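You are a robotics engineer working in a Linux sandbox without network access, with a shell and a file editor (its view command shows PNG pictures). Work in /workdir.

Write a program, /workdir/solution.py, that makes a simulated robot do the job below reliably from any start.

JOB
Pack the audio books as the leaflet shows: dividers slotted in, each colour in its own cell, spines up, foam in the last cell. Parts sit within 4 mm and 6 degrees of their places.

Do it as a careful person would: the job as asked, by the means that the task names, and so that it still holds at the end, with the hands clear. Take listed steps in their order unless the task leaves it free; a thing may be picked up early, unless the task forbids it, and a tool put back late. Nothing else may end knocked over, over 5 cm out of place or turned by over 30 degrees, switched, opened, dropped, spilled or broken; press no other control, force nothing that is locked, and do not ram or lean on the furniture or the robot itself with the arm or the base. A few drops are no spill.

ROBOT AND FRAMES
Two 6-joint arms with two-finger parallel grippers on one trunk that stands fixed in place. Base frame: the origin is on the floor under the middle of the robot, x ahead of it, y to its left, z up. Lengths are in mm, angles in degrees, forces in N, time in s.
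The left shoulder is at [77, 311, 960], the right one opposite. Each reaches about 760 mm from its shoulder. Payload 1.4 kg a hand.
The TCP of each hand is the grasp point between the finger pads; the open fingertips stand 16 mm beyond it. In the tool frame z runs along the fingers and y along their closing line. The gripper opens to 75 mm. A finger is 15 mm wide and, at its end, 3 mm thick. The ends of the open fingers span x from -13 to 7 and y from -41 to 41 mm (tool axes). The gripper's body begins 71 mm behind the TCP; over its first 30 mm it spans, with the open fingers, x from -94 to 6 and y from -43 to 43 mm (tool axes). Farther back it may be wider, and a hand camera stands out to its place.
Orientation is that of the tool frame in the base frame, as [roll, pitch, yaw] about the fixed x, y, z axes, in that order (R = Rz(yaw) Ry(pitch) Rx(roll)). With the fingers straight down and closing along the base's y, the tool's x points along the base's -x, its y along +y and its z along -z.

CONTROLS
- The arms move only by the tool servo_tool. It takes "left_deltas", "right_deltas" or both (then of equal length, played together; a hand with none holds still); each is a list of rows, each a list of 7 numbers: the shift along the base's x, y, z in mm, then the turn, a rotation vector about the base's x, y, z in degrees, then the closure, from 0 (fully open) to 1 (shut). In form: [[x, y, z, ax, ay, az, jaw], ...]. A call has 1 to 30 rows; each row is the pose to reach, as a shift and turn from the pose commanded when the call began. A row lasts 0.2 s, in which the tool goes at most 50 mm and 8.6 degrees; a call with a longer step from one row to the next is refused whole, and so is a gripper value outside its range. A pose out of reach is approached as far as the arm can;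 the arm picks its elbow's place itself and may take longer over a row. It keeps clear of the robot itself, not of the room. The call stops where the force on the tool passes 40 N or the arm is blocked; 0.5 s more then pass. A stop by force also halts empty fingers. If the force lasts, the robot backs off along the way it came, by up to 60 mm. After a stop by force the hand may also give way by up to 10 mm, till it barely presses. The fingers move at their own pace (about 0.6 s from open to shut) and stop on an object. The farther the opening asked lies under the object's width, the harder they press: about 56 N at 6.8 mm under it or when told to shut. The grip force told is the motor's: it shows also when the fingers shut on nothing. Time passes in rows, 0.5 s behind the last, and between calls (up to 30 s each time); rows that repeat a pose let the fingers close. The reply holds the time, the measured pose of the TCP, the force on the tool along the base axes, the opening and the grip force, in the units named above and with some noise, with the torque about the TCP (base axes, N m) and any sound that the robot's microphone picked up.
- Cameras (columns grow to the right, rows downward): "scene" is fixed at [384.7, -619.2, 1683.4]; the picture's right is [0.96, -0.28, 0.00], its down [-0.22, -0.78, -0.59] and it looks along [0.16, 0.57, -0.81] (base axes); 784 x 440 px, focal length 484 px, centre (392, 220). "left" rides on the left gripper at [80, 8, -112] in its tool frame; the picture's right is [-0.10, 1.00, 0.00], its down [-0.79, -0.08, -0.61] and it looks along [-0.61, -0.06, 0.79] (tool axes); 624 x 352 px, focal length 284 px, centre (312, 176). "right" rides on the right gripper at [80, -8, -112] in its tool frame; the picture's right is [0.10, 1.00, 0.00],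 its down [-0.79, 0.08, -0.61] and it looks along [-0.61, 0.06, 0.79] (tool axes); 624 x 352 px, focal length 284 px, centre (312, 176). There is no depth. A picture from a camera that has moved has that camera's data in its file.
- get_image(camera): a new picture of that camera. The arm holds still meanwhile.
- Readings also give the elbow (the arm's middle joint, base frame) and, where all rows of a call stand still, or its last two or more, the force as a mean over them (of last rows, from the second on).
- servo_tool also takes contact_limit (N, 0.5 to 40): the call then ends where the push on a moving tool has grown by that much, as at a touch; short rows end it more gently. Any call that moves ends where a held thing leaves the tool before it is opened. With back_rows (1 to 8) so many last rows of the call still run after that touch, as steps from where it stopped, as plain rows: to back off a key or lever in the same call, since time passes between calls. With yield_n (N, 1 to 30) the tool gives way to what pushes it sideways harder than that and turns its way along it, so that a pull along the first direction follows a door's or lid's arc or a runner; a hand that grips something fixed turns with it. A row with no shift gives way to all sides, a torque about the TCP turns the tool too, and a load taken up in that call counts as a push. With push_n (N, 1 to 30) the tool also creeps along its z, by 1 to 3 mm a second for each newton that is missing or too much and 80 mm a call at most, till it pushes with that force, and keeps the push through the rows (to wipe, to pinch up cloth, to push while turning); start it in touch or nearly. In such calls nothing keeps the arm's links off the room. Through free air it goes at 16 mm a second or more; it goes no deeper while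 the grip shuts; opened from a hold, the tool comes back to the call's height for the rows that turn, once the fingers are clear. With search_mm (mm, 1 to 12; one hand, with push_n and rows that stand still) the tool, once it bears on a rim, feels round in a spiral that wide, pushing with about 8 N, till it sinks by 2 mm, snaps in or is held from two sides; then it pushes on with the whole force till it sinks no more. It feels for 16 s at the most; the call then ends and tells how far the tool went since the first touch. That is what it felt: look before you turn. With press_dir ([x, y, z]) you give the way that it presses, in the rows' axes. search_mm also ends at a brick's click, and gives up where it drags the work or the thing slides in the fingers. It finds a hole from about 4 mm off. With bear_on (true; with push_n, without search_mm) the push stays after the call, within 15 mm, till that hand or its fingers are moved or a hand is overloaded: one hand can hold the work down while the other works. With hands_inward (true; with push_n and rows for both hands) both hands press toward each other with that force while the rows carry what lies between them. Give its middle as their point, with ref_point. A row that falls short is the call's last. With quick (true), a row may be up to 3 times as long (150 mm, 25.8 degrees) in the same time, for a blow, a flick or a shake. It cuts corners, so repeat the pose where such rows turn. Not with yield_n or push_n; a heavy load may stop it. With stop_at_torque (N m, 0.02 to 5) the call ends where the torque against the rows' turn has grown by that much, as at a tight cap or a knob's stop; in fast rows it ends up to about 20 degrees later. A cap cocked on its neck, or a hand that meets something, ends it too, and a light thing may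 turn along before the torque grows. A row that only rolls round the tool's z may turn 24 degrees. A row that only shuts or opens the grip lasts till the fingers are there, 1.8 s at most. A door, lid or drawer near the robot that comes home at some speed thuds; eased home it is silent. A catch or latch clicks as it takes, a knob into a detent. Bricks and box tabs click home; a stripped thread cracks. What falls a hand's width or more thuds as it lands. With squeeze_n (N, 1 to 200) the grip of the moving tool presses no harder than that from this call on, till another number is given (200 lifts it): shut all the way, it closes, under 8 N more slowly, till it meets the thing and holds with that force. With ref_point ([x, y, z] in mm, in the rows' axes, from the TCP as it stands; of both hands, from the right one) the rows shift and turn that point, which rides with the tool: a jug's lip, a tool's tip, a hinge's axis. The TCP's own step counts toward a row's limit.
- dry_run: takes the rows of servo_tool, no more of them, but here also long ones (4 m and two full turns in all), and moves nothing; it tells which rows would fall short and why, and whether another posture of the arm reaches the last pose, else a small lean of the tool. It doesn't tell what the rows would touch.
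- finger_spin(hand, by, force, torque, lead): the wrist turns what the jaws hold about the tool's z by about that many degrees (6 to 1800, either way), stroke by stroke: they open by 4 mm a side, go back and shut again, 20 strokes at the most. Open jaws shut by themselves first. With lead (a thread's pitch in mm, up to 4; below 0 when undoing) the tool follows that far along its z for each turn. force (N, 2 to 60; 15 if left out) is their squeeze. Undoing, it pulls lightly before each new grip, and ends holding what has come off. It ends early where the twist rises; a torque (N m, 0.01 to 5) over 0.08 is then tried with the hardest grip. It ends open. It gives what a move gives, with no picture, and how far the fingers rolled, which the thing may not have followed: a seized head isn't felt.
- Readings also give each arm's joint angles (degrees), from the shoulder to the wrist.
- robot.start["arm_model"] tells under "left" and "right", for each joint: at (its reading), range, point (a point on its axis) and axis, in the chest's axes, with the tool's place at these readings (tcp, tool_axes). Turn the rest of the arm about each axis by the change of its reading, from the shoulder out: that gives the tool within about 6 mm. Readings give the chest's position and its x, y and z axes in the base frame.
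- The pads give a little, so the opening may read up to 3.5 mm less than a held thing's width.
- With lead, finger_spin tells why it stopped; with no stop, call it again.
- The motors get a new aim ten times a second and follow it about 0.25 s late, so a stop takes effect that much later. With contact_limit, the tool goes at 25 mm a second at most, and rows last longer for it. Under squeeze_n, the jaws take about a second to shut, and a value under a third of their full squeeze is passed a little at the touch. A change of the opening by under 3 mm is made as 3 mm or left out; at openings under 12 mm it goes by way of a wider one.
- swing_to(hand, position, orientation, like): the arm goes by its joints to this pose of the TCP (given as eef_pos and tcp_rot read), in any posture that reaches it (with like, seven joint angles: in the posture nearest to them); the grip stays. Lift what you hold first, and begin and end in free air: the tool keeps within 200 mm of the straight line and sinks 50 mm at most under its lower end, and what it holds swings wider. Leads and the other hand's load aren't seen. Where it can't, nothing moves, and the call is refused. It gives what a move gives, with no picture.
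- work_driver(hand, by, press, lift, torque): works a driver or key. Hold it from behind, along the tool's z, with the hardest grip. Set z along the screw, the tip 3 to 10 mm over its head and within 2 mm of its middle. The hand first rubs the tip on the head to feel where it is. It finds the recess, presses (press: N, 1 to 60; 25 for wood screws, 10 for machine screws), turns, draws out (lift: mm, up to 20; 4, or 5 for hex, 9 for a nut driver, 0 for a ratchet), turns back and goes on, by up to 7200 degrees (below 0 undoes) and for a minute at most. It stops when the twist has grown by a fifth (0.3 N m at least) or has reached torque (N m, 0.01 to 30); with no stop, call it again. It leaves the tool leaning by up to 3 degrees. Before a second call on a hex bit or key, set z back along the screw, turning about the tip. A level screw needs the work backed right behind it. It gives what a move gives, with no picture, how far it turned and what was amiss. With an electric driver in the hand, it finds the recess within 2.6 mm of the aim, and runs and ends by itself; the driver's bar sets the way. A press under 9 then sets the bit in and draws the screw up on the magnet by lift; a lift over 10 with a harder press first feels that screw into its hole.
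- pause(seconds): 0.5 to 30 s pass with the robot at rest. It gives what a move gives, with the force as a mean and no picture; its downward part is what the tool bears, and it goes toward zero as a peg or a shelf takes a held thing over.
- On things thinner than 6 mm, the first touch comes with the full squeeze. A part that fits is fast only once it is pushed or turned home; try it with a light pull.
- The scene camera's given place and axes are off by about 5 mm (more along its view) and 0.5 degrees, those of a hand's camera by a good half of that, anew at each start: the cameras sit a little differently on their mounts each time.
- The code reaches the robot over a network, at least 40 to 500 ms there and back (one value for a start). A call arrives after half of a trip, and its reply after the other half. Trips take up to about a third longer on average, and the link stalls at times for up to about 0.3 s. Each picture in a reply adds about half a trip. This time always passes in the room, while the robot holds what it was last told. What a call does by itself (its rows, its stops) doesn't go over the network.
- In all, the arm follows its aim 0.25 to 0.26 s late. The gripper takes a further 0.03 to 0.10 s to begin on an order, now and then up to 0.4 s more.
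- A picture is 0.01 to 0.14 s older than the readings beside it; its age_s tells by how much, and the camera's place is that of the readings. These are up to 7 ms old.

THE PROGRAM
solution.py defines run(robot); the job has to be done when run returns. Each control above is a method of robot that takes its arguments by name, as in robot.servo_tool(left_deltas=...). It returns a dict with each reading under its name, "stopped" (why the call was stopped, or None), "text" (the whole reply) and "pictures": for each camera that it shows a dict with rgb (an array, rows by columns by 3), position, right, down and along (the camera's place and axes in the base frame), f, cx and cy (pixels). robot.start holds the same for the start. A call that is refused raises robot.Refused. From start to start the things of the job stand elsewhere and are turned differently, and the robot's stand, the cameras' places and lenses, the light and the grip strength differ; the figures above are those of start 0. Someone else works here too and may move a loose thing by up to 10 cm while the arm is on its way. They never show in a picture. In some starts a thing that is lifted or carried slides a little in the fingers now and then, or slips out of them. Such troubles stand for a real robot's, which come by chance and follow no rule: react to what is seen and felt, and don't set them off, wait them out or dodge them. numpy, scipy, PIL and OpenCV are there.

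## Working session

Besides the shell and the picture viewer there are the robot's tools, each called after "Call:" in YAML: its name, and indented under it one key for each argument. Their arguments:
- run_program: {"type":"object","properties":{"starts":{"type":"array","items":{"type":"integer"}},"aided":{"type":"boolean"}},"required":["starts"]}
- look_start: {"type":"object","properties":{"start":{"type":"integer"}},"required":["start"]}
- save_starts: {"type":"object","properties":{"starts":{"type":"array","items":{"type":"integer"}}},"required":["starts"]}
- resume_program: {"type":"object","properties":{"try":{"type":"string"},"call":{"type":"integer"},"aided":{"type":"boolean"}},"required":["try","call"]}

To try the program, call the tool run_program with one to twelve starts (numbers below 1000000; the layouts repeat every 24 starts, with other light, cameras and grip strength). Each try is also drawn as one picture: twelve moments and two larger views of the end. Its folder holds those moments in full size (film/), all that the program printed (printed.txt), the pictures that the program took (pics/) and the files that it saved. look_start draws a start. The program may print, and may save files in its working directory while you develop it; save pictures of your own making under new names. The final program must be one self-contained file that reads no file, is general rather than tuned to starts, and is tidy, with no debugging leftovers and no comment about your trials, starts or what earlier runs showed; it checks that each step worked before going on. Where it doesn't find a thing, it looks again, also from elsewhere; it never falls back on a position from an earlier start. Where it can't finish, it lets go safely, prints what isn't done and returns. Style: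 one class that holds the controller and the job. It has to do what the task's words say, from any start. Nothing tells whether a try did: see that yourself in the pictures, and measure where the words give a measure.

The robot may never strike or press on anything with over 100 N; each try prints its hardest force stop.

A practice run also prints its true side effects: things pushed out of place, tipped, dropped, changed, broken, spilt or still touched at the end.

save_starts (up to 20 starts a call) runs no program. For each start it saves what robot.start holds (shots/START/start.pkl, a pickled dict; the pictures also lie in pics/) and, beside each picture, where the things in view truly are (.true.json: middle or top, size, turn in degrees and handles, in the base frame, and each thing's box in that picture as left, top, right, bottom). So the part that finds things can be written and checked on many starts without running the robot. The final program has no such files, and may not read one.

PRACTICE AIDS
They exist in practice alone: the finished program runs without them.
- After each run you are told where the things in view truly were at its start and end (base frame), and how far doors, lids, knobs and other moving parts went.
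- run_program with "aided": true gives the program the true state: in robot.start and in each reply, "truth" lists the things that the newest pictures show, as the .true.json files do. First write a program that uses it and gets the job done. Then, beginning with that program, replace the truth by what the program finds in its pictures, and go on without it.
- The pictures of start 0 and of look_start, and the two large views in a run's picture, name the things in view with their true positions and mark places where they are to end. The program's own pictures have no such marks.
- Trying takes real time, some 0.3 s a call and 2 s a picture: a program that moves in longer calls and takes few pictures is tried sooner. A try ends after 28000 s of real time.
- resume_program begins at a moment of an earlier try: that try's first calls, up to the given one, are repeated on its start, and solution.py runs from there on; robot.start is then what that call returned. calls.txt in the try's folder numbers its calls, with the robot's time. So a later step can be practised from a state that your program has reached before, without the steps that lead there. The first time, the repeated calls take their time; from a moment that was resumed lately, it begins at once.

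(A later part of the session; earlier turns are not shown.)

```bash
cd /workdir; cat src/b_core.py
```

```text
class Packer:
    """The controller and the job."""

    def __init__(self, robot):
        self.robot = robot
        self.random = np.random.default_rng(0)
        self.mean, self.covariance = np.zeros(0), np.zeros((0, 0))
        self.things, self.parts, self.racks = [], [], []
        self.box = self.foam = self.label_side = None
        self.arms = [self.make_arm(name, side) for name, side in (("left", 1), ("right", -1))]
        self.scene = self.make_camera("scene", None, [6, 6, 8, 0.5, 0.5, 0.5])

    # ------------------------------------------------------------ the filter

    def add_states(self, spread):
        known = len(self.mean)
        self.mean = np.r_[self.mean, np.zeros(len(spread))]
        self.covariance = np.pad(self.covariance, (0, len(spread)))
        self.covariance[known:, known:] = np.diag(np.square(spread))
        return np.arange(known, len(self.mean))

    def add_thing(self, kind, shape, parent, place, spread):
        thing = Record(kind=kind, name=kind, shape=shape, parent=parent, place=place, match=0.0, lost=False,
                       states=self.add_states(spread))
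        self.things.append(thing)
        return thing

    def frame(self, thing, mean=None):
        """The true pose of a thing, camera or hand in the base frame."""
        mean = self.mean if mean is None else mean
        if thing is None:
            return np.eye(4)
        error = mean[thing.states]
        if thing.kind == "arm":
            return self.true_pose(thing, thing.angles, thing.reading, error)
        return self.frame(thing.parent, mean) @ thing.place @ pose(error[:3], error[3:])

    def sensitivity(self, thing, known):
        """How a frame moves, along its own axes, with each state; known is a cache."""
        if thing is None:
            return np.zeros((6, len(self.mean)))
        if id(thing) not in known:
            back = inverse(self.frame(thing))
            rows = self.carried(back @ self.frame(thing.parent), self.sensitivity(thing.parent, known))
            if thing.kind == "arm":
                for state in thing.states:
                    mean = self.mean.copy()
                    mean[state] += 0.1
                    rows[:, state] = twist(back @ self.frame(thing, mean)) / 0.1
            else:
                rows[:, thing.states] = np.eye(6)
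            known[id(thing)] = rows
        return known[id(thing)]

    @staticmethod
    def carried(matrix, rows):
        """Small motions of a frame, seen in another frame in which the first has this pose."""
        turn = matrix[:3, :3] @ rows[3:]
        return np.vstack([matrix[:3, :3] @ rows[:3] + np.cross(matrix[:3, 3], np.radians(turn).T).T, turn])

    def relative(self, thing, base, mean=None):
        return inverse(self.frame(base, mean)) @ self.frame(thing, mean)

    def relative_sensitivity(self, thing, base, known):
        return (self.sensitivity(thing, known)
                - self.carried(self.relative(base, thing), self.sensitivity(base, known)))

    def attach(self, thing, parent):
        """From now on the thing rides with this parent."""
        change = np.eye(len(self.mean))
        change[thing.states] = self.relative_sensitivity(thing, parent, {})
        self.covariance = change @ self.covariance @ change.T
        thing.place, thing.parent = self.relative(thing, parent), parent
        self.mean[thing.states] = 0

    def reframe(self, thing, change):
        """Describes a symmetrical thing in another of its frames."""
        error, rates = self.mean[thing.states], self.carried(inverse(change), np.eye(6))
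        thing.place = thing.place @ pose(error[:3], error[3:]) @ change
        self.mean[thing.states] = 0
        self.covariance[thing.states] = rates @ self.covariance[thing.states]
        self.covariance[:, thing.states] = self.covariance[:, thing.states] @ rates.T

    def loosen(self, thing, spread, pivot=(0, 0, 0)):
        """Allows for an unseen shift of a thing and a turn about this point of it."""
        noise = self.carried(pose(pivot), np.diag(np.asarray(spread, float)))
        self.covariance[np.ix_(thing.states[-6:], thing.states[-6:])] += noise @ noise.T

    def reset(self, thing, parent, place, spread, axes=slice(None)):
        """Gives a thing a new place and forgets what was known about these axes of it."""
        thing.parent, thing.place, thing.lost = parent, place, False
        self.mean[thing.states] = 0
        self.covariance[thing.states[axes]] = 0
        self.covariance[:, thing.states[axes]] = 0
        self.loosen(thing, spread)

    def lose(self, thing):
        """Notes that a thing isn't where it was thought to be."""
        self.reset(thing, None, self.frame(thing), np.zeros(6))
        thing.lost = True

    def known(self):
        return [thing for thing in self.things if not thing.lost and not (thing.parent and thing.parent.lost)]

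    def standing(self):
        return [thing for thing in self.known() if thing.parent not in self.arms]

    def family(self, parent):
        return [parent] + [part for part in self.parts if part.parent is parent]

    def load(self, arm):
        return next((thing for thing in self.things if thing.parent is arm), None)

    def ground(self, thing):
        """A thing's x, y and heading."""
        matrix = self.frame(thing)
        return np.array([*matrix[:2, 3], heading(matrix)])

    # ------------------------------------------------------------ the arms

    # Spread of an arm's errors: joint zeros, joint gains, sag under gravity, shift and
    # lean of its base, and a remainder at the hand that changes with the posture.
    ARM_SPREAD = np.r_[[1, 1, 1, 3, 3, 3], [0.25] * 6, [0.4] * 3, [8, 8, 8, 0.3, 0.3],
                       [0.9] * 3, [0.18] * 3]

    def make_arm(self, name, side):
        start = self.robot.start
        model = start["arm_model"][name]
        chest = np.eye(4)
        chest[:3, :3], chest[:3, 3] = np.transpose(start["chest axes"]), start["chest position"]
        home = np.eye(4)
        home[:3, :3], home[:3, 3] = np.transpose(model["tool_axes"]), model["tcp"]
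        limits = np.array(model["range"])
        joints = np.flatnonzero(limits[:, 1] > limits[:, 0])
        axes = np.array(model["axis"])[joints] @ chest[:3, :3].T
        arm = Record(kind="arm", name=name, side=side, parent=None, lost=False, joints=joints,
                     limits=limits[joints], zero=np.array(model["at"])[joints], home=chest @ home,
                     pivots=apply(chest, np.array(model["point"])[joints]),
                     axes=axes / np.linalg.norm(axes, axis=1)[:, None],
                     states=self.add_states(self.ARM_SPREAD), lag=np.zeros(6), held=0.0)
        self.take_reading(arm, start)
        arm.command, arm.opening, arm.seen_at = arm.reading, arm.width, arm.angles
        arm.camera = self.make_camera(name, arm, [2.5, 2.5, 2.5, 0.3, 0.3, 0.3])
        return arm

    @staticmethod
    def take_reading(arm, reply):
        arm.reading = np.eye(4)
        arm.reading[:3, :3] = Rotation.from_euler("xyz", reply[arm.name + "_tcp_rot"], degrees=True).as_matrix()
        arm.reading[:3, 3] = reply[arm.name + "_eef_pos"]
        arm.angles = np.array(reply[arm.name + "_joint angles"])[arm.joints]
        arm.width = reply[arm.name + "_gripper_width"]

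    @staticmethod
    def chain(arm, angles):
        """The hand's nominal pose and the joints' pivots and axes at these angles."""
        matrix, pivots, axes = np.eye(4), np.empty((6, 3)), np.empty((6, 3))
        for k, angle in enumerate(angles - arm.zero):
            pivots[k], axes[k] = apply(matrix, arm.pivots[k]), matrix[:3, :3] @ arm.axes[k]
            step = pose(turn=arm.axes[k] * angle)
            step[:3, 3] = arm.pivots[k] - step[:3, :3] @ arm.pivots[k]
            matrix = matrix @ step
        return matrix @ arm.home, pivots, axes

    def true_pose(self, arm, angles, reading, error):
        nominal, pivots, axes = self.chain(arm, angles)
        levers = apply(nominal, (-30, 0, -100)) - pivots[1:4]
        bend = error[:6] + error[6:12] * (angles - arm.zero) / 60
        bend[1:4] += error[12:15] * np.cross(axes[1:4], levers)[:, 2] / (400, 300, 100)
        base = pose(arm.pivots[0] + error[15:18], (*error[18:20], 0)) @ pose(-arm.pivots[0])
        return (base @ self.chain(arm, angles + bend)[0] @ inverse(nominal) @ reading
                @ pose(error[20:23], error[23:]))

    def solve(self, arm, goal):
        """Joint angles for a nominal pose, and by how much they miss it."""
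        angles = np.array([0, 35, 85, 40, 90, 0.0])
        for _ in range(25):
            hand, pivots, axes = self.chain(arm, angles)
            miss = offset(hand, goal) * (1, 1, 1, 3, 3, 3)
            if np.linalg.norm(miss) < 0.1:
                break
            rates = np.vstack([np.radians(np.cross(axes, hand[:3, 3] - pivots).T), 3 * axes.T])
            step = np.linalg.solve(rates.T @ rates + 0.01 * np.eye(6), rates.T @ miss)
            step *= min(1, 35 / np.abs(step).max())
            angles = np.clip(angles + step, *arm.limits.T)
        return angles, np.linalg.norm(miss)

    def as_read(self, arm, goal):
        """What the readings will tell when the hand truly has this pose."""
        reading = arm.reading @ inverse(self.frame(arm)) @ goal
        for _ in range(2):
            truly = self.true_pose(arm, self.solve(arm, reading)[0], reading, self.mean[arm.states])
            reading = reading @ inverse(truly) @ goal
        return reading

    def slack(self, arm, goal):
        """The degrees that the tightest joint has to spare at this true pose; below 0 it is out of reach."""
        angles, miss = self.solve(arm, arm.reading @ inverse(self.frame(arm)) @ goal)
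        return min(np.abs(arm.limits - angles[:, None]).min(), max(angles[2] - 16, 0) / 2) - miss

    def reaches(self, arm, goal):
        return self.slack(arm, goal) > 6

    # ------------------------------------------------------------ seeing

    def make_camera(self, name, arm, spread):
        place = camera_pose(self.robot.start["pictures"][name])
        if arm is not None:
            place = inverse(arm.reading) @ place
        return Record(kind="camera", name=name, parent=arm, place=place, states=self.add_states(spread))

    def snap(self, camera):
        """Takes a picture and prepares it for fitting."""
        picture = self.robot.get_image(camera=camera.name)["pictures"][camera.name]
        if camera.parent is not None:
            self.renew_remainder(camera.parent, picture)
        view = Record(camera=camera, rgb=np.array(picture["rgb"], np.float32), focal=picture["f"],
                      centre=np.array([picture["cx"], picture["cy"]]) - 0.5)
        view.hidden = np.any([self.arm_mask(view, arm, self.frame(arm), arm.angles)
                              for arm in self.arms], axis=0)
        return prepared(view)

    def renew_remainder(self, arm, picture):
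        """The farther the arm has moved since its last picture, the less its remainder holds."""
        arm.reading = camera_pose(picture) @ inverse(arm.camera.place)
        kept = 0.98 * np.exp(-0.5 * np.sum((arm.angles - arm.seen_at) ** 2) / 30 ** 2)
        states, arm.seen_at = arm.states[-6:], arm.angles
        self.mean[states] *= kept
        self.covariance[states] *= kept
        self.covariance[:, states] *= kept
        self.covariance[states, states] += (1 - kept ** 2) * self.ARM_SPREAD[-6:] ** 2

    def arm_mask(self, view, arm, hand, angles):
        """The pixels that an arm may hide."""
        mask = np.zeros(view.rgb.shape[:2], np.uint8)
        hulls = hand_hulls(arm.width)
        if arm is view.camera.parent:
            del hulls[3:]
        else:
            links = np.vstack([apply(inverse(hand), self.chain(arm, angles)[1][1:5]), (-44, 0, -130)])
            hulls += [36 * CUBE + point for a, b in zip(links, links[1:]) for point in np.linspace(a, b, 7)]
        to_camera = inverse(self.frame(view.camera)) @ hand
        for hull in hulls:
            points = apply(to_camera, hull)
            if points[:, 2].min() > 10:
                cv2.fillConvexPoly(mask, cv2.convexHull(project(view, points).astype(np.int32)), 1)
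        return cv2.dilate(mask, np.ones((11, 11), np.uint8)) > 0

    def visible_edges(self, view, things, mean, alone=False):
        """Points on those edges of the things that the camera should see."""
        solids = {thing: (self.relative(thing, view.camera, mean), thing.shape)
                  for thing in things + ([] if alone else self.known())}
        columns = []
        for index, thing in enumerate(things):
            matrix = solids[thing][0]
            spacing = np.clip(4 * np.linalg.norm(matrix[:3, 3]) / view.focal, 2, 8)
            edges = edge_points(thing.shape, spacing)
            facing = ((apply(inverse(matrix), (0, 0, 0)) - edges.point) * edges.normals > 0).any(1)
            rough = (edges.point[:, 2] < 0.5) & (thing.parent is None)
            columns.append(np.c_[edges.point, edges.along, apply(matrix, edges.point),
                                 edges.along @ matrix[:3, :3].T, edges.edge + 1000 * index, rough][facing])
        rows = np.vstack(columns)
        pixels = project(view, rows[:, 6:9])
        tangents = project(view, rows[:, 6:9] + 0.1 * rows[:, 9:12]) - pixels
        lengths = np.linalg.norm(tangents, axis=1)
        keep = ((rows[:, 8] > 25) & (lengths * rows[:, 8] > 0.025 * view.focal)
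                & (pixels > 3).all(1) & (pixels < np.array(view.hidden.shape[::-1]) - 4).all(1))
        if not alone:
            keep &= ~look_up(view.hidden[None], pixels)
        rows, pixels, normals = rows[keep], pixels[keep], tangents[keep] / lengths[keep, None] @ [[0, 1], [-1, 0]]
        hits = [cast(np.zeros(3), np.c_[(pixels + k * normals - view.centre) / view.focal, np.ones(len(rows))],
                     list(solids.values())) for k in (-0.02, 0.02)]
        on = [(np.abs(depth - rows[:, 8]) < 0.5) & (solid == rows[:, 12] // 1000) for depth, solid, _ in hits]
        keep = ((on[0] | on[1]) & (np.minimum(hits[0][0], hits[1][0]) > rows[:, 8] - 0.5)
                & ~(on[0] & on[1] & (hits[0][2] == hits[1][2])))
        rows, crease = rows[keep], (on[0] & on[1])[keep]
        _, edge, counts = np.unique(rows[:, 12], return_inverse=True, return_counts=True)
        return Record(point=rows[:, :3], along=rows[:, 3:6], owner=(rows[:, 12] // 1000).astype(int),
                      count=counts[edge], rough=rows[:, 13] > 0, crease=crease,
                      weight=np.where(crease, 0.4, 0.7) / np.sqrt(counts[edge] + 4))

    def edge_geometry(self, view, things, edges, mean):
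        """Pixels and normals of edge points, and how they move with their thing."""
        matrices = np.array([self.relative(thing, view.camera, mean) for thing in things])[edges.owner]
        turns = matrices[:, :3, :3]
        points = np.einsum("nij,nj->ni", turns, edges.point) + matrices[:, :3, 3]
        depth = np.maximum(points[:, 2], 10)[:, None, None]
        rates = view.focal / depth * (turns[:, :2] - points[:, :2, None] / depth * turns[:, 2:])
        tangents = np.einsum("nij,nj->ni", rates, edges.along)
        normals = tangents / np.linalg.norm(tangents, axis=1)[:, None] @ [[0, 1], [-1, 0]]
        rates = np.concatenate([rates, np.radians(np.cross(edges.point[:, None], rates))], axis=2)
        return project(view, points), normals, rates, view.focal / depth[:, 0, 0]

    def fit(self, view, things, least=MATCH):
        """Fits the things' edges to a picture and learns from it if enough of them match.

        Returns the share that matches; it is not a number if the things are out of sight.
        """
        for thing in things:
            thing.match = np.nan
        edges = self.visible_edges(view, things, self.mean)
        if len(edges.point) < 20:
            return np.nan
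        values, vectors = np.linalg.eigh(self.covariance)
        root, known = vectors * np.sqrt(np.maximum(values, 0)), {}
        motions = np.vstack([self.relative_sensitivity(thing, view.camera, known) for thing in things]) @ root
        basis = np.linalg.svd(motions, full_matrices=False)[2].T
        problem = Record(view=view, things=things, root=root @ basis,
                         motions=(motions @ basis).reshape(len(things), 6, -1))
        results = [self.refine(problem, guess) for guess in self.guesses(problem, edges)]
        result = max(results, key=lambda result: result.score)
        if result.match >= least:
            shrink = np.eye(len(result.guess)) - np.linalg.inv(result.information)
            self.mean = self.mean + problem.root @ result.guess
            self.covariance = self.covariance - problem.root @ shrink @ problem.root.T
        for thing, match in zip(things, result.matches):
            thing.match = match
        return result.match

    def fit_loosely(self, view, things, doubts):
        """Fits with more room for some things, given as the arguments of loosen. The room goes if it fails."""
        covariance = self.covariance.copy()
        for doubt in doubts:
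            self.loosen(*doubt)
        match = self.fit(view, things, MATCH + 0.04)
        if not match >= MATCH + 0.04:
            self.covariance = covariance
        return match

    def measure(self, view, things):
        """Fits standing things. If they don't match, the arm or the box may be farther off than thought."""
        match = self.fit(view, things)
        if match < MATCH:
            doubts = [(self.box, STANDING * 6)]
            if view.camera.parent:
                doubts.append((view.camera.parent, (4, 4, 4, 1.2, 1.2, 1.2)))
            self.fit_loosely(view, self.standing(), doubts)
            match = self.fit(view, things, least=np.inf)
        return match

    def guesses(self, problem, edges):
        """The few best starting points for a fit, out of many drawn from what is known so far."""
        view = problem.view
        pixels, normals, rates, _ = self.edge_geometry(view, problem.things, edges, self.mean)
        chosen = self.random.permutation(len(pixels))[:350]
        rates = rates[chosen] @ problem.motions[edges.owner[chosen]]
        pixels, normals = pixels[chosen].astype(np.float32), normals[chosen]
        weights = (edges.weight[chosen] * len(edges.weight) / len(chosen)).astype(np.float32)
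        across = np.einsum("ni,nij->nj", normals, rates) / np.sqrt(len(chosen))
        _, spread, axes = np.linalg.svd(across, full_matrices=False)
        used = np.clip(np.sum(spread > 0.3), 1, 8)
        spread, axes, layers = spread[:used], axes[:used], direction_layer(normals)
        rates = (rates @ axes.T).reshape(-1, used).T.astype(np.float32)

        def score(maps, draws):
            shifted = (pixels + (part.astype(np.float32) @ rates).reshape(len(part), -1, 2)
                       for part in np.array_split(draws, len(draws) // 500 + 1))
            return (np.concatenate([look_up(maps, part, layers) @ weights for part in shifted])
                    - 0.3 * np.sum(draws ** 2, axis=1))

        count = int(np.clip(30 * np.prod(1 + spread / 1.5), 300, 16000))
        draws = np.vstack([np.zeros(used), 1.3 * self.random.normal(size=(count, used))])
        draws = draws[np.argsort(-score(view.coarse, draws))[:40 if count > 2000 else 12]]
        for maps, step in zip([view.coarse] * 4 + [view.fine] * 5, (2, 1.5, 1.5, 1, 1, 1, 0.7, 0.5, 0.4)):
            noise = self.random.normal(size=(len(draws), 24, used)) * np.minimum(0.7 * step / spread, 0.5)
            noise[:, 0] = 0
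            trials = draws[:, None] + noise
            scores = score(maps, trials.reshape(-1, used)).reshape(len(draws), -1)
            draws = trials[np.arange(len(draws)), scores.argmax(1)]
        best = []
        for draw in draws[np.argsort(-scores.max(1))]:
            if all(np.linalg.norm((draw - other) * spread) > 1.5 for other in best):
                best.append(draw)
        return [draw @ axes for draw in best[:3]]

    def refine(self, problem, guess):
        """Robust least squares on the distances between the model's edges and the picture's."""
        view, things = problem.view, problem.things
        for round_, reach in enumerate((2.5, 2.0, 1.5, 1.2)):
            mean = self.mean + problem.root @ guess
            if round_ == 0:
                edges = self.visible_edges(view, things, mean)
                if len(edges.point) < 20:
                    return Record(score=-np.inf, match=0.0, matches=[0.0] * len(things))
            pixels, normals, rates, scale = self.edge_geometry(view, things, edges, mean)
            gaps, clarity = nearest_edges(view.features, pixels, normals, reach)
            rates = np.einsum("ni,nij->nj", np.einsum("ni,nij->nj", normals, rates), problem.motions[edges.owner])
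            bias = (0.15 if view.camera.parent else 0.5) ** 2 + (np.where(edges.rough, 1.5, 0.15) * scale) ** 2
            trust = clarity / (0.3 ** 2 + 0.5 * edges.count * bias)
            step = np.zeros_like(guess)
            for _ in range(4):
                weights = trust / (1 + ((gaps - rates @ step) / (0.6 * reach)) ** 2) ** 2
                information = rates.T @ (rates * weights[:, None]) + np.eye(len(guess))
                step = np.linalg.solve(information, rates.T @ (weights * gaps) - guess)
            guess, gaps = guess + step, gaps - rates @ step
        agreement = clarity * np.exp(-0.5 * (gaps / 0.6) ** 2)
        counted = edges.weight * ~edges.rough
        sums, totals = (np.bincount(edges.owner, terms, len(things)) for terms in (agreement * counted, counted))
        return Record(guess=guess, information=information,
                      score=sums.sum() - 0.3 * guess @ guess, match=sums.sum() / max(totals.sum(), 1e-6),
                      matches=np.where(totals > 1, sums / np.maximum(totals, 1), np.nan))

    def sweep(self, view, thing, xs, ys, yaws, tint=None):
        """Scores of a thing standing at each of a grid of places: by edges, and by its colour."""
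        grid = np.array([(x, y, 0) for x in xs for y in ys], float)
        middle, scores = grid.mean(0), []
        to_camera = inverse(self.frame(view.camera))
        shifts = ((grid - middle) @ to_camera[:3, :3].T).astype(np.float32)[:, None]
        low, high = corners(thing.shape)[[0, -1]]
        inside = low + (high - low) * self.random.uniform(0.05, 0.95, (60, 3))
        kept = thing.parent, thing.place
        for yaw in yaws:
            thing.parent, thing.place = None, pose(middle + (0, 0, TABLE), (0, 0, yaw))
            edges = self.visible_edges(view, [thing], self.mean, alone=True)
            normals = self.edge_geometry(view, [thing], edges, self.mean)[1]
            chosen = self.random.permutation(len(normals))[:160]
            matrix = self.relative(thing, view.camera)
            pixels = project(view, apply(matrix, edges.point[chosen]).astype(np.float32) + shifts)
            weights = np.where(edges.crease[chosen], 0.5, 1)
            score = look_up(view.coarse, pixels, direction_layer(normals[chosen])) @ weights / weights.sum()
            if tint is not None:
                score += look_up(tint[None], project(view, apply(matrix, inside) + shifts)).mean(1)
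            scores.append(score)
        thing.parent, thing.place = kept
        places = [(*point[:2], yaw) for yaw in yaws for point in grid]
        return np.array(places), np.concatenate(scores)
```

```bash
cd /workdir; cat src/c_survey.py src/c_tsearch.py src/d_move.py
```

```text
    # ------------------------------------------------------------ finding things

    def overview(self):
        """A scene picture of the whole work area, put together from several poses of the arms."""
        area = np.array([(x, y, TABLE + 30) for x in range(280, 800, 25) for y in range(-380, 500, 25)])
        whole = self.snap(self.scene)
        pixels = project(whole, apply(inverse(self.frame(self.scene)), area))
        for _ in range(4):
            unseen = pixels[look_up(whole.hidden[None], pixels)]
            if len(unseen) < 0.03 * len(area):
                break
            for arm in self.arms:
                if not look_up(self.arm_mask(whole, arm, self.frame(arm), arm.angles)[None], unseen).any():
                    continue
                options = [hand_pose((x, arm.side * y, 1010), arm.side * azimuth, tilt)
                           for x, y, azimuth, tilt in ((250, 480, 0, 0), (300, 130, -20, 0), (290, 300, 0, 0),
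                                                       (480, 440, 0, 25), (480, 150, -20, 25))]
                hiding = [look_up(self.arm_mask(whole, arm, hand, self.solve(arm, hand)[0])[None], unseen).sum()
                          for hand in options]
                self.travel(arm, self.within_reach(arm, options[np.argmin(hiding)]))
            view = self.snap(self.scene)
            fresh = whole.hidden & ~view.hidden
            whole.rgb[fresh], whole.hidden[fresh] = view.rgb[fresh], False
        return prepared(whole)

    @staticmethod
    def tint(view, kind):
        """How well each pixel's colour suits wood, foam, card or a cassette's colour."""
        rgb = blurred(view.rgb, 1)
        light = np.log(rgb.mean(2) / np.percentile(rgb[~view.hidden].mean(1), 85) + 0.01)
        shade, level, spread, give = {"box": ((170, 125, 75), -0.6, 0.2, 0.8), "foam": ((50, 52, 57), -1.3, 0.16, 0.5),
                                      "comb": ((110, 108, 102), -0.5, 0.12, 0.6), "cross": ((110, 108, 102), -0.5, 0.12, 0.6),
                                      }.get(kind) or (SHADES[kind], -0.4, 0.3, 0.9)
        miss = np.sum((hue(rgb) - hue(shade)) ** 2, axis=2) / spread ** 2 + ((light - level) / give) ** 2
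        return 0.5 * np.exp(-0.5 * miss) * ~view.hidden

    def best_place(self, view, thing, xs, ys, yaws, tint=None, free=None):
        """Where a thing standing on the table fits a picture best, and how well."""
        places, scores = self.sweep(view, thing, xs, ys, yaws, tint)
        if free is not None:
            scores = np.where(free(places), scores, -1)
        x, y, yaw = places[scores.argmax()]
        return pose((x, y, TABLE), (0, 0, yaw)), scores.max()

    def find_rack(self, view, arm):
        """Adds the rack on this arm's side, with the parts that stand in it."""
        cassettes, dividers = rack_slots(arm.side)
        full = np.vstack([rack_shape(arm.side)[:1]]
                         + [part_shape("cassette") + (x, y, BOARD) for x, y in cassettes]
                         + [part_shape("cross")[:1] + (x, y, BOARD) for x, y in dividers])
        rack = self.add_thing("rack", full, None, pose(), np.zeros(6))
        place, score = self.best_place(view, rack, range(300, 620, 4), arm.side * np.arange(130, 480, 4), (-4, 0, 4))
        if score < 0.15:
            raise Trouble(f"the {arm.name} rack isn't found")
        rack.shape = rack_shape(arm.side)
        self.reset(rack, None, place, STANDING * 10)
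        self.racks.append(rack)
        for x, y in cassettes:
            self.add_part("cassette", rack, (x, y, BOARD), (0.7, 0.5, 0.1, 0.4, 0.05, 0.3))
        for x, y in dividers:
            self.add_part("cross", rack, (x, y, BOARD), (1.0, 0.6, 0.1, 3.0, 0.05, 0.3))

    def add_part(self, kind, parent, position, spread):
        part = self.add_thing(kind, part_shape(kind), parent, pose(position), spread)
        part.colour, part.hues, part.spot, part.side = kind, [], None, 0
        self.parts.append(part)
        return part

    def find_box(self, view, xs=range(330, 790, 6), ys=range(-170, 260, 6), yaws=range(-90, 90, 4)):
        place, score = self.best_place(view, self.box, xs, ys, yaws, self.tint(view, "box"))
        if score < 0.35:
            raise Trouble("the box isn't found")
        self.reset(self.box, None, place, STANDING * 10)

    def check_box(self, view):
        """Measures the box with what is in it."""
        if self.measure(view, self.family(self.box)) < MATCH - 0.04:
            self.lose(self.box)
            raise Trouble("the box isn't where it was")

    def find_box_again(self):
        """Looks around the box's last place: in the scene picture, then with the hands' cameras."""
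        x, y, yaw = self.ground(self.box)
        around = np.arange(-132, 133, 6)
        for arm in (None, *self.arms):
            if arm is not None:
                self.park(self.other(arm))
            view = self.overview() if arm is None else self.look_at(arm, np.array([x, y]), distance=380)
            try:
                self.find_box(view, x + around, y + around, yaw + np.arange(-60, 61, 4))
                self.check_box(view)
                arm = self.nearest_arm(self.ground(self.box))
                self.park(self.other(arm))
                return self.check_box(self.look_at(arm, self.ground(self.box)))
            except Trouble:
                self.back_off()
        raise Trouble("the box isn't found again")

    def find_foam(self, view):
        """Finds the foam block standing on the table or on a rack. If it isn't seen, it is searched for later."""
        def free(places):
            return np.min([clearance(places, footprint(self.foam.shape), self.ground(other), footprint(other.shape))
                           for other in [self.box] + self.parts[:-1]], axis=0) > -8

        place, score = self.best_place(view, self.foam, range(300, 800, 5), range(-300, 380, 5),
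                                       range(-90, 90, 10), self.tint(view, "foam"), free)
        place[2, 3] += BOARD * any(clearance(self.ground(rack), RACK_HALF, (*place[:2, 3], 0), (0, 0)) < 0
                                   for rack in self.racks)
        self.reset(self.foam, None, place, (8, 8, 2, 0.1, 0.1, 6))
        self.foam.lost = score < 0.3

    def note_colours(self, view):
        solids = [(self.relative(thing, view.camera), thing.shape) for thing in self.known()]
        length, thickness, height = SIZES["cassette"]
        spine = [(x, y, height) for x in np.linspace(4 - length / 2, length / 2 - 4, 20) for y in (-5, -2, 2, 5)]
        ends = [(end * length / 2, y, z) for end in (-1, 1) for y in (-4, 0, 4) for z in np.linspace(25, height - 4, 10)]
        for part in self.parts:
            if part.kind == "cassette":
                points = apply(self.relative(part, view.camera), spine + ends)
                points = points[points[:, 2] > 25]
                depth = cast(np.zeros(3), points / points[:, 2:], solids)[0]
                pixels = project(view, points[np.abs(depth - points[:, 2]) < 1])
                column, row = np.rint(pixels[look_up(~view.hidden[None], pixels)]).astype(int).T
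                part.hues += list(hue(view.rgb[row, column]))

    def sort_colours(self):
        """Names the cassettes' colours, two of each. Lettering and glare make many samples pale."""
        cassettes = [part for part in self.parts if part.kind == "cassette"]
        names, costs = list(SHADES) * 2, []
        for part in cassettes:
            if len(part.hues) < 20:
                raise Trouble("a cassette's colour isn't seen")
            hues = np.array(part.hues)
            strong = np.median(hues[np.argsort(np.linalg.norm(hues, axis=1))[len(hues) // 2:]], axis=0)
            costs.append([np.sum((strong - hue(SHADES[name])) ** 2) for name in names])
        for part, column in zip(cassettes, linear_sum_assignment(costs)[1]):
            part.colour, part.name = names[column], names[column] + " cassette"

    def comb_evidence(self, view, part):
        """How much better the comb's shape fits a divider than a cross divider's."""
        matches = []
        for kind in ("comb", "cross"):
            part.shape = part_shape(kind)
            matches.append(self.fit(view, [part], least=np.inf))
        return np.nan_to_num(matches[0] - matches[1])

    def survey(self):
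        """Finds everything in the scene picture, then lets each hand learn its errors on it."""
        view = self.overview()
        for arm in self.arms:
            self.find_rack(view, arm)
        self.box = self.add_thing("box", box_shape(), None, pose(), np.zeros(6))
        self.find_box(view)
        self.foam = self.add_part("foam", None, (0, 0, 0), np.zeros(6))
        self.find_foam(view)
        if self.fit(view, self.standing(), least=0.3) >= 0.3:
            self.note_colours(view)
        votes = {part: 0.0 for part in self.parts if part.kind == "cross"}
        for arm, rack in zip(self.arms, self.racks):
            self.park(self.other(arm))
            x, y, _ = self.ground(rack)
            seen = 0
            for ahead, inward, height, azimuth, tilt in ((-115, 0, 250, 0, 0), (-90, 120, 200, -25, 8),
                                                         (-40, 190, 220, 15, 15), (0, 60, 210, 60, 20)):
                view = self.look_from(arm, hand_pose((x + ahead, y - arm.side * inward, TABLE + height),
                                                     -arm.side * azimuth, tilt))
                if self.measure(view, self.standing()) >= MATCH:
                    seen += 1
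                    self.note_colours(view)
                    for part in votes:
                        votes[part] += self.comb_evidence(view, part) if part.parent is rack else 0
            if seen < 2:
                raise Trouble(f"the {arm.name} hand's camera doesn't recognise the table")
        comb = max(votes, key=votes.get)
        comb.kind, comb.colour, comb.shape = "comb", "comb", part_shape("comb")
        for part in votes:
            part.name = part.kind + " divider"
        self.sort_colours()

    def search_views(self, part, centre):
        arm = self.nearest_arm(centre)
        self.park(self.other(arm))
        views = []
        for turn in (-50, 50, 0):
            view = self.look_at(arm, centre, turn)
            self.measure(view, self.standing())
            view.eye = inverse(self.frame(view.camera))
            views.append(view)
        return views

    def search(self, part):
        views = self.search_views(part, self.frame(part)[:3, 3])
        self.reset(part, *part.home, (15, 1, 0.5, 2, 0.5, 0.5))
        self.fit(views[-1], [part])
        if not part.match > 0.45:
            part.lost = True
            raise KeyError("search")

    # ------------------------------------------------------------ moving

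    def drive(self, arm, aims, pace=40.0, **options):
        """Runs through commanded poses in straight lines. Returns False if one was out of reach."""
        rows, last = [], arm.command
        for aim in aims:
            step = offset(last, aim).reshape(2, 3)
            count = int(np.max(np.linalg.norm(step, axis=1) / (pace, min(7.5, pace / 2)))) + 1
            rows += [moved(last, *step * k / count) for k in range(1, count + 1)]
            last = aim
        rows.append(last)
        for first in range(0, len(rows), 30):
            batch = rows[first:first + 30]
            reply = self.robot.servo_tool(**self.deltas(arm, batch), **options)
            for each in self.arms:
                self.take_reading(each, reply)
            short = "as far as" in reply["text"]
            arm.command = arm.reading if short or reply["stopped"] else batch[-1]
            load = self.load(arm)
            if load and ("left the tool" in reply["text"] or arm.width < 0.4 * arm.held):
                self.lose(load)
                raise Trouble(f"the {load.name} slipped out of the fingers")
            if reply["stopped"]:
                raise Trouble(f"the {arm.name} hand ran into something")
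            if short:
                return False
        return True

    @staticmethod
    def deltas(arm, poses):
        closure = np.clip(1 - arm.opening / OPENING, 0, 1)
        rows = [[*offset(arm.command, each), closure] for each in poses]
        return {arm.name + "_deltas": np.round(rows, 3).tolist()}

    def shift(self, arm, step, pace=5.0):
        return self.drive(arm, [moved(arm.command, step)], pace)

    def set_jaws(self, arm, opening, **options):
        arm.opening = opening
        self.drive(arm, [arm.command], **options)

    def travel(self, arm, goal, opening=OPENING):
        """Goes to a true pose: up to a safe height, across, and down. An empty hand takes this opening."""
        if not self.load(arm):
            arm.opening = opening
        start, end = arm.command, self.as_read(arm, goal)
        aims = [end]
        if np.abs(offset(start, end) * (1, 1, 0, 2, 2, 2)).max() > 22:
            rise = self.headroom(arm, self.frame(arm)), self.headroom(arm, goal)
            aims = [moved(aim, (0, 0, up)) for aim, up in zip((start, end), rise) if up > 5] + aims
        return self.drive(arm, aims)

    def headroom(self, arm, hand):
        """How far this pose has to be raised for the hand and its load to pass over everything."""
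        points = hand_hulls(arm.opening)
        points += [apply(self.relative(part, arm), corners(part.shape)) for part in self.family(arm)[1:]]
        return CRUISE - apply(hand, np.vstack(points))[:, 2].min()

    def rise(self, arm):
        """Goes straight up to the safe height."""
        height = self.headroom(arm, self.frame(arm))
        if height > 0:
            self.shift(arm, (0, 0, height + 5), pace=12)

    def settle(self, arm, goal, tolerance=np.inf, point=(0, 0, 0)):
        """Comes down to a pose till a point of the hand is over its place.

        The joints stick and slip. Coming from the same side each time makes their lag repeat.
        """
        target, lags = self.as_read(arm, goal), []
        aside = np.cross((0, 0, 1), target[:3, 3] - arm.pivots[0])
        aside *= 7 / np.linalg.norm(aside)
        for _ in range(8):
            aim = moved(target, *-arm.lag.reshape(2, 3))
            swing = moved(aim, aside + (0, 0, 24)) @ pose(turn=(1.2, 1.2, 1.2))
            if not self.drive(arm, [swing, moved(aim, (0, 0, 14)), aim], pace=8):
                self.creep(arm, goal, min(tolerance, 4), point)
                return
            lags.append(offset(aim, arm.reading))
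            arm.lag = np.mean(lags[-3:], axis=0)
            miss = apply(arm.reading, point) - apply(target, point)
            if np.linalg.norm(miss[:2]) < tolerance and abs(miss[2]) < 2.5 + tolerance:
                return

    def creep(self, arm, goal, tolerance=0.0, point=(0, 0, 0), tries=4, pace=5.0):
        """Goes to a pose and takes up the lag step by step. Returns what is left at a point of the hand."""
        target = self.as_read(arm, goal)
        for _ in range(tries):
            step = offset(arm.reading, target)
            self.drive(arm, [moved(arm.command, step[:3], step[3:])], pace)
            miss = apply(arm.reading, point) - apply(target, point)
            if np.all(np.abs(miss) < tolerance):
                break
        return miss

    def wiggle(self, arm, point, shift, turn, sink):
        """Circles and turns about a point of the hand, wider and wider, while sinking."""
        centre, aims = apply(arm.command, point), []
        for k in range(1, 25):
            size, angle = min(k / 16, (24 - k) / 4, 1), k * np.pi / 3
            step = (size * shift * np.cos(angle), size * shift * np.sin(angle), -sink * min(k / 8, 1))
            swivel = (0, 0, size * turn * np.sin(k * np.pi / 2))
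            aims.append(pose(centre + step, swivel) @ pose(-centre) @ arm.command)
        self.drive(arm, aims)

    def can_run(self, arm, goals):
        """Asks the robot whether the hand can pass through these true poses."""
        correction = arm.reading @ inverse(self.frame(arm))
        reply = self.robot.dry_run(**self.deltas(arm, [correction @ goal for goal in goals]))
        return "short" not in reply["text"]

    def room_for(self, hand, opening, ignored):
        """The least distance from a hand at this pose to the table and to all things but one."""
        points = apply(hand, hand_points(opening))
        room = points[:, 2].min() - TABLE
        points = points[points[:, 2] < CRUISE + 30]
        for thing in self.standing():
            if thing is not ignored and len(points):
                local = apply(inverse(self.frame(thing)), points)[:, None]
                gaps = np.maximum(thing.shape[:, 0] - local, local - thing.shape[:, 1])
                room = min(room, gaps.max(2).min())
        return room

    def other(self, arm):
        return self.arms[arm is self.arms[0]]

    def nearest_arm(self, point):
        return min(self.arms, key=lambda arm: (bool(self.load(arm)), np.linalg.norm(arm.pivots[0, :2] - point[:2])))

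    def within_reach(self, arm, hand):
        """This pose in the air, drawn as much nearer as the arm needs."""
        for _ in range(20):
            if self.reaches(arm, hand):
                break
            inward = (arm.pivots[0] - hand[:3, 3]) * (1, 1, 0)
            sink = 4 * (self.headroom(arm, hand) < -30)
            hand = moved(hand, 10 * inward / np.linalg.norm(inward) - (0, 0, sink))
        return hand

    def look_from(self, arm, hand):
        self.travel(arm, self.within_reach(arm, hand))
        return self.snap(arm.camera)

    def look_at(self, arm, point, turn=0.0, distance=300.0):
        """A picture of a place, with the hand turned aside from the arm's direction."""
        x, y = point[:2] - arm.pivots[0, :2]
        tilt = np.clip((np.hypot(x, y) - 430) / 8, 0, 35) + abs(turn) / 5
        hand = hand_pose((*point[:2], TABLE + 25), np.degrees(np.arctan2(y, x)) + turn, tilt)
        hand = hand @ pose((0.42 * distance - 80, 0, 112 - 0.91 * distance))
        return self.look_from(arm, moved(hand, (0, 0, max(self.headroom(arm, hand) + 20, 0))))

    def stand_by(self, arm):
        """Takes a hand to the side of the box, from where its camera watches the other one work."""
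        x, y, _ = self.ground(self.box)
        post = self.within_reach(arm, hand_pose((x - 10, y + arm.side * 235, TABLE + 250), -arm.side * 85, 32))
        if np.abs(offset(self.frame(arm), post)).max() > 25:
            self.travel(arm, post)

    def park(self, arm):
        self.travel(arm, hand_pose((270, arm.side * 440, 1000)))

    def back_off(self):
        """Takes both hands straight up, out of whatever they are in."""
        for arm in self.arms:
            if self.load(arm) is self.box is not None:
                self.lose(self.box)
            if arm.opening == 0 and not self.load(arm):
                self.set_jaws(arm, min(max(arm.width, arm.held) + 16, OPENING))
            self.rise(arm)

    def persist(self, step, *arguments, tries=4):
        """Runs a step, and after trouble backs off and runs it again."""
        for attempt in range(1, tries + 1):
            try:
                if attempt > 1:
                    self.back_off()
                return step(*arguments)
            except Trouble as trouble:
                if attempt == tries:
                    raise
                print("Trying again:", trouble)
```

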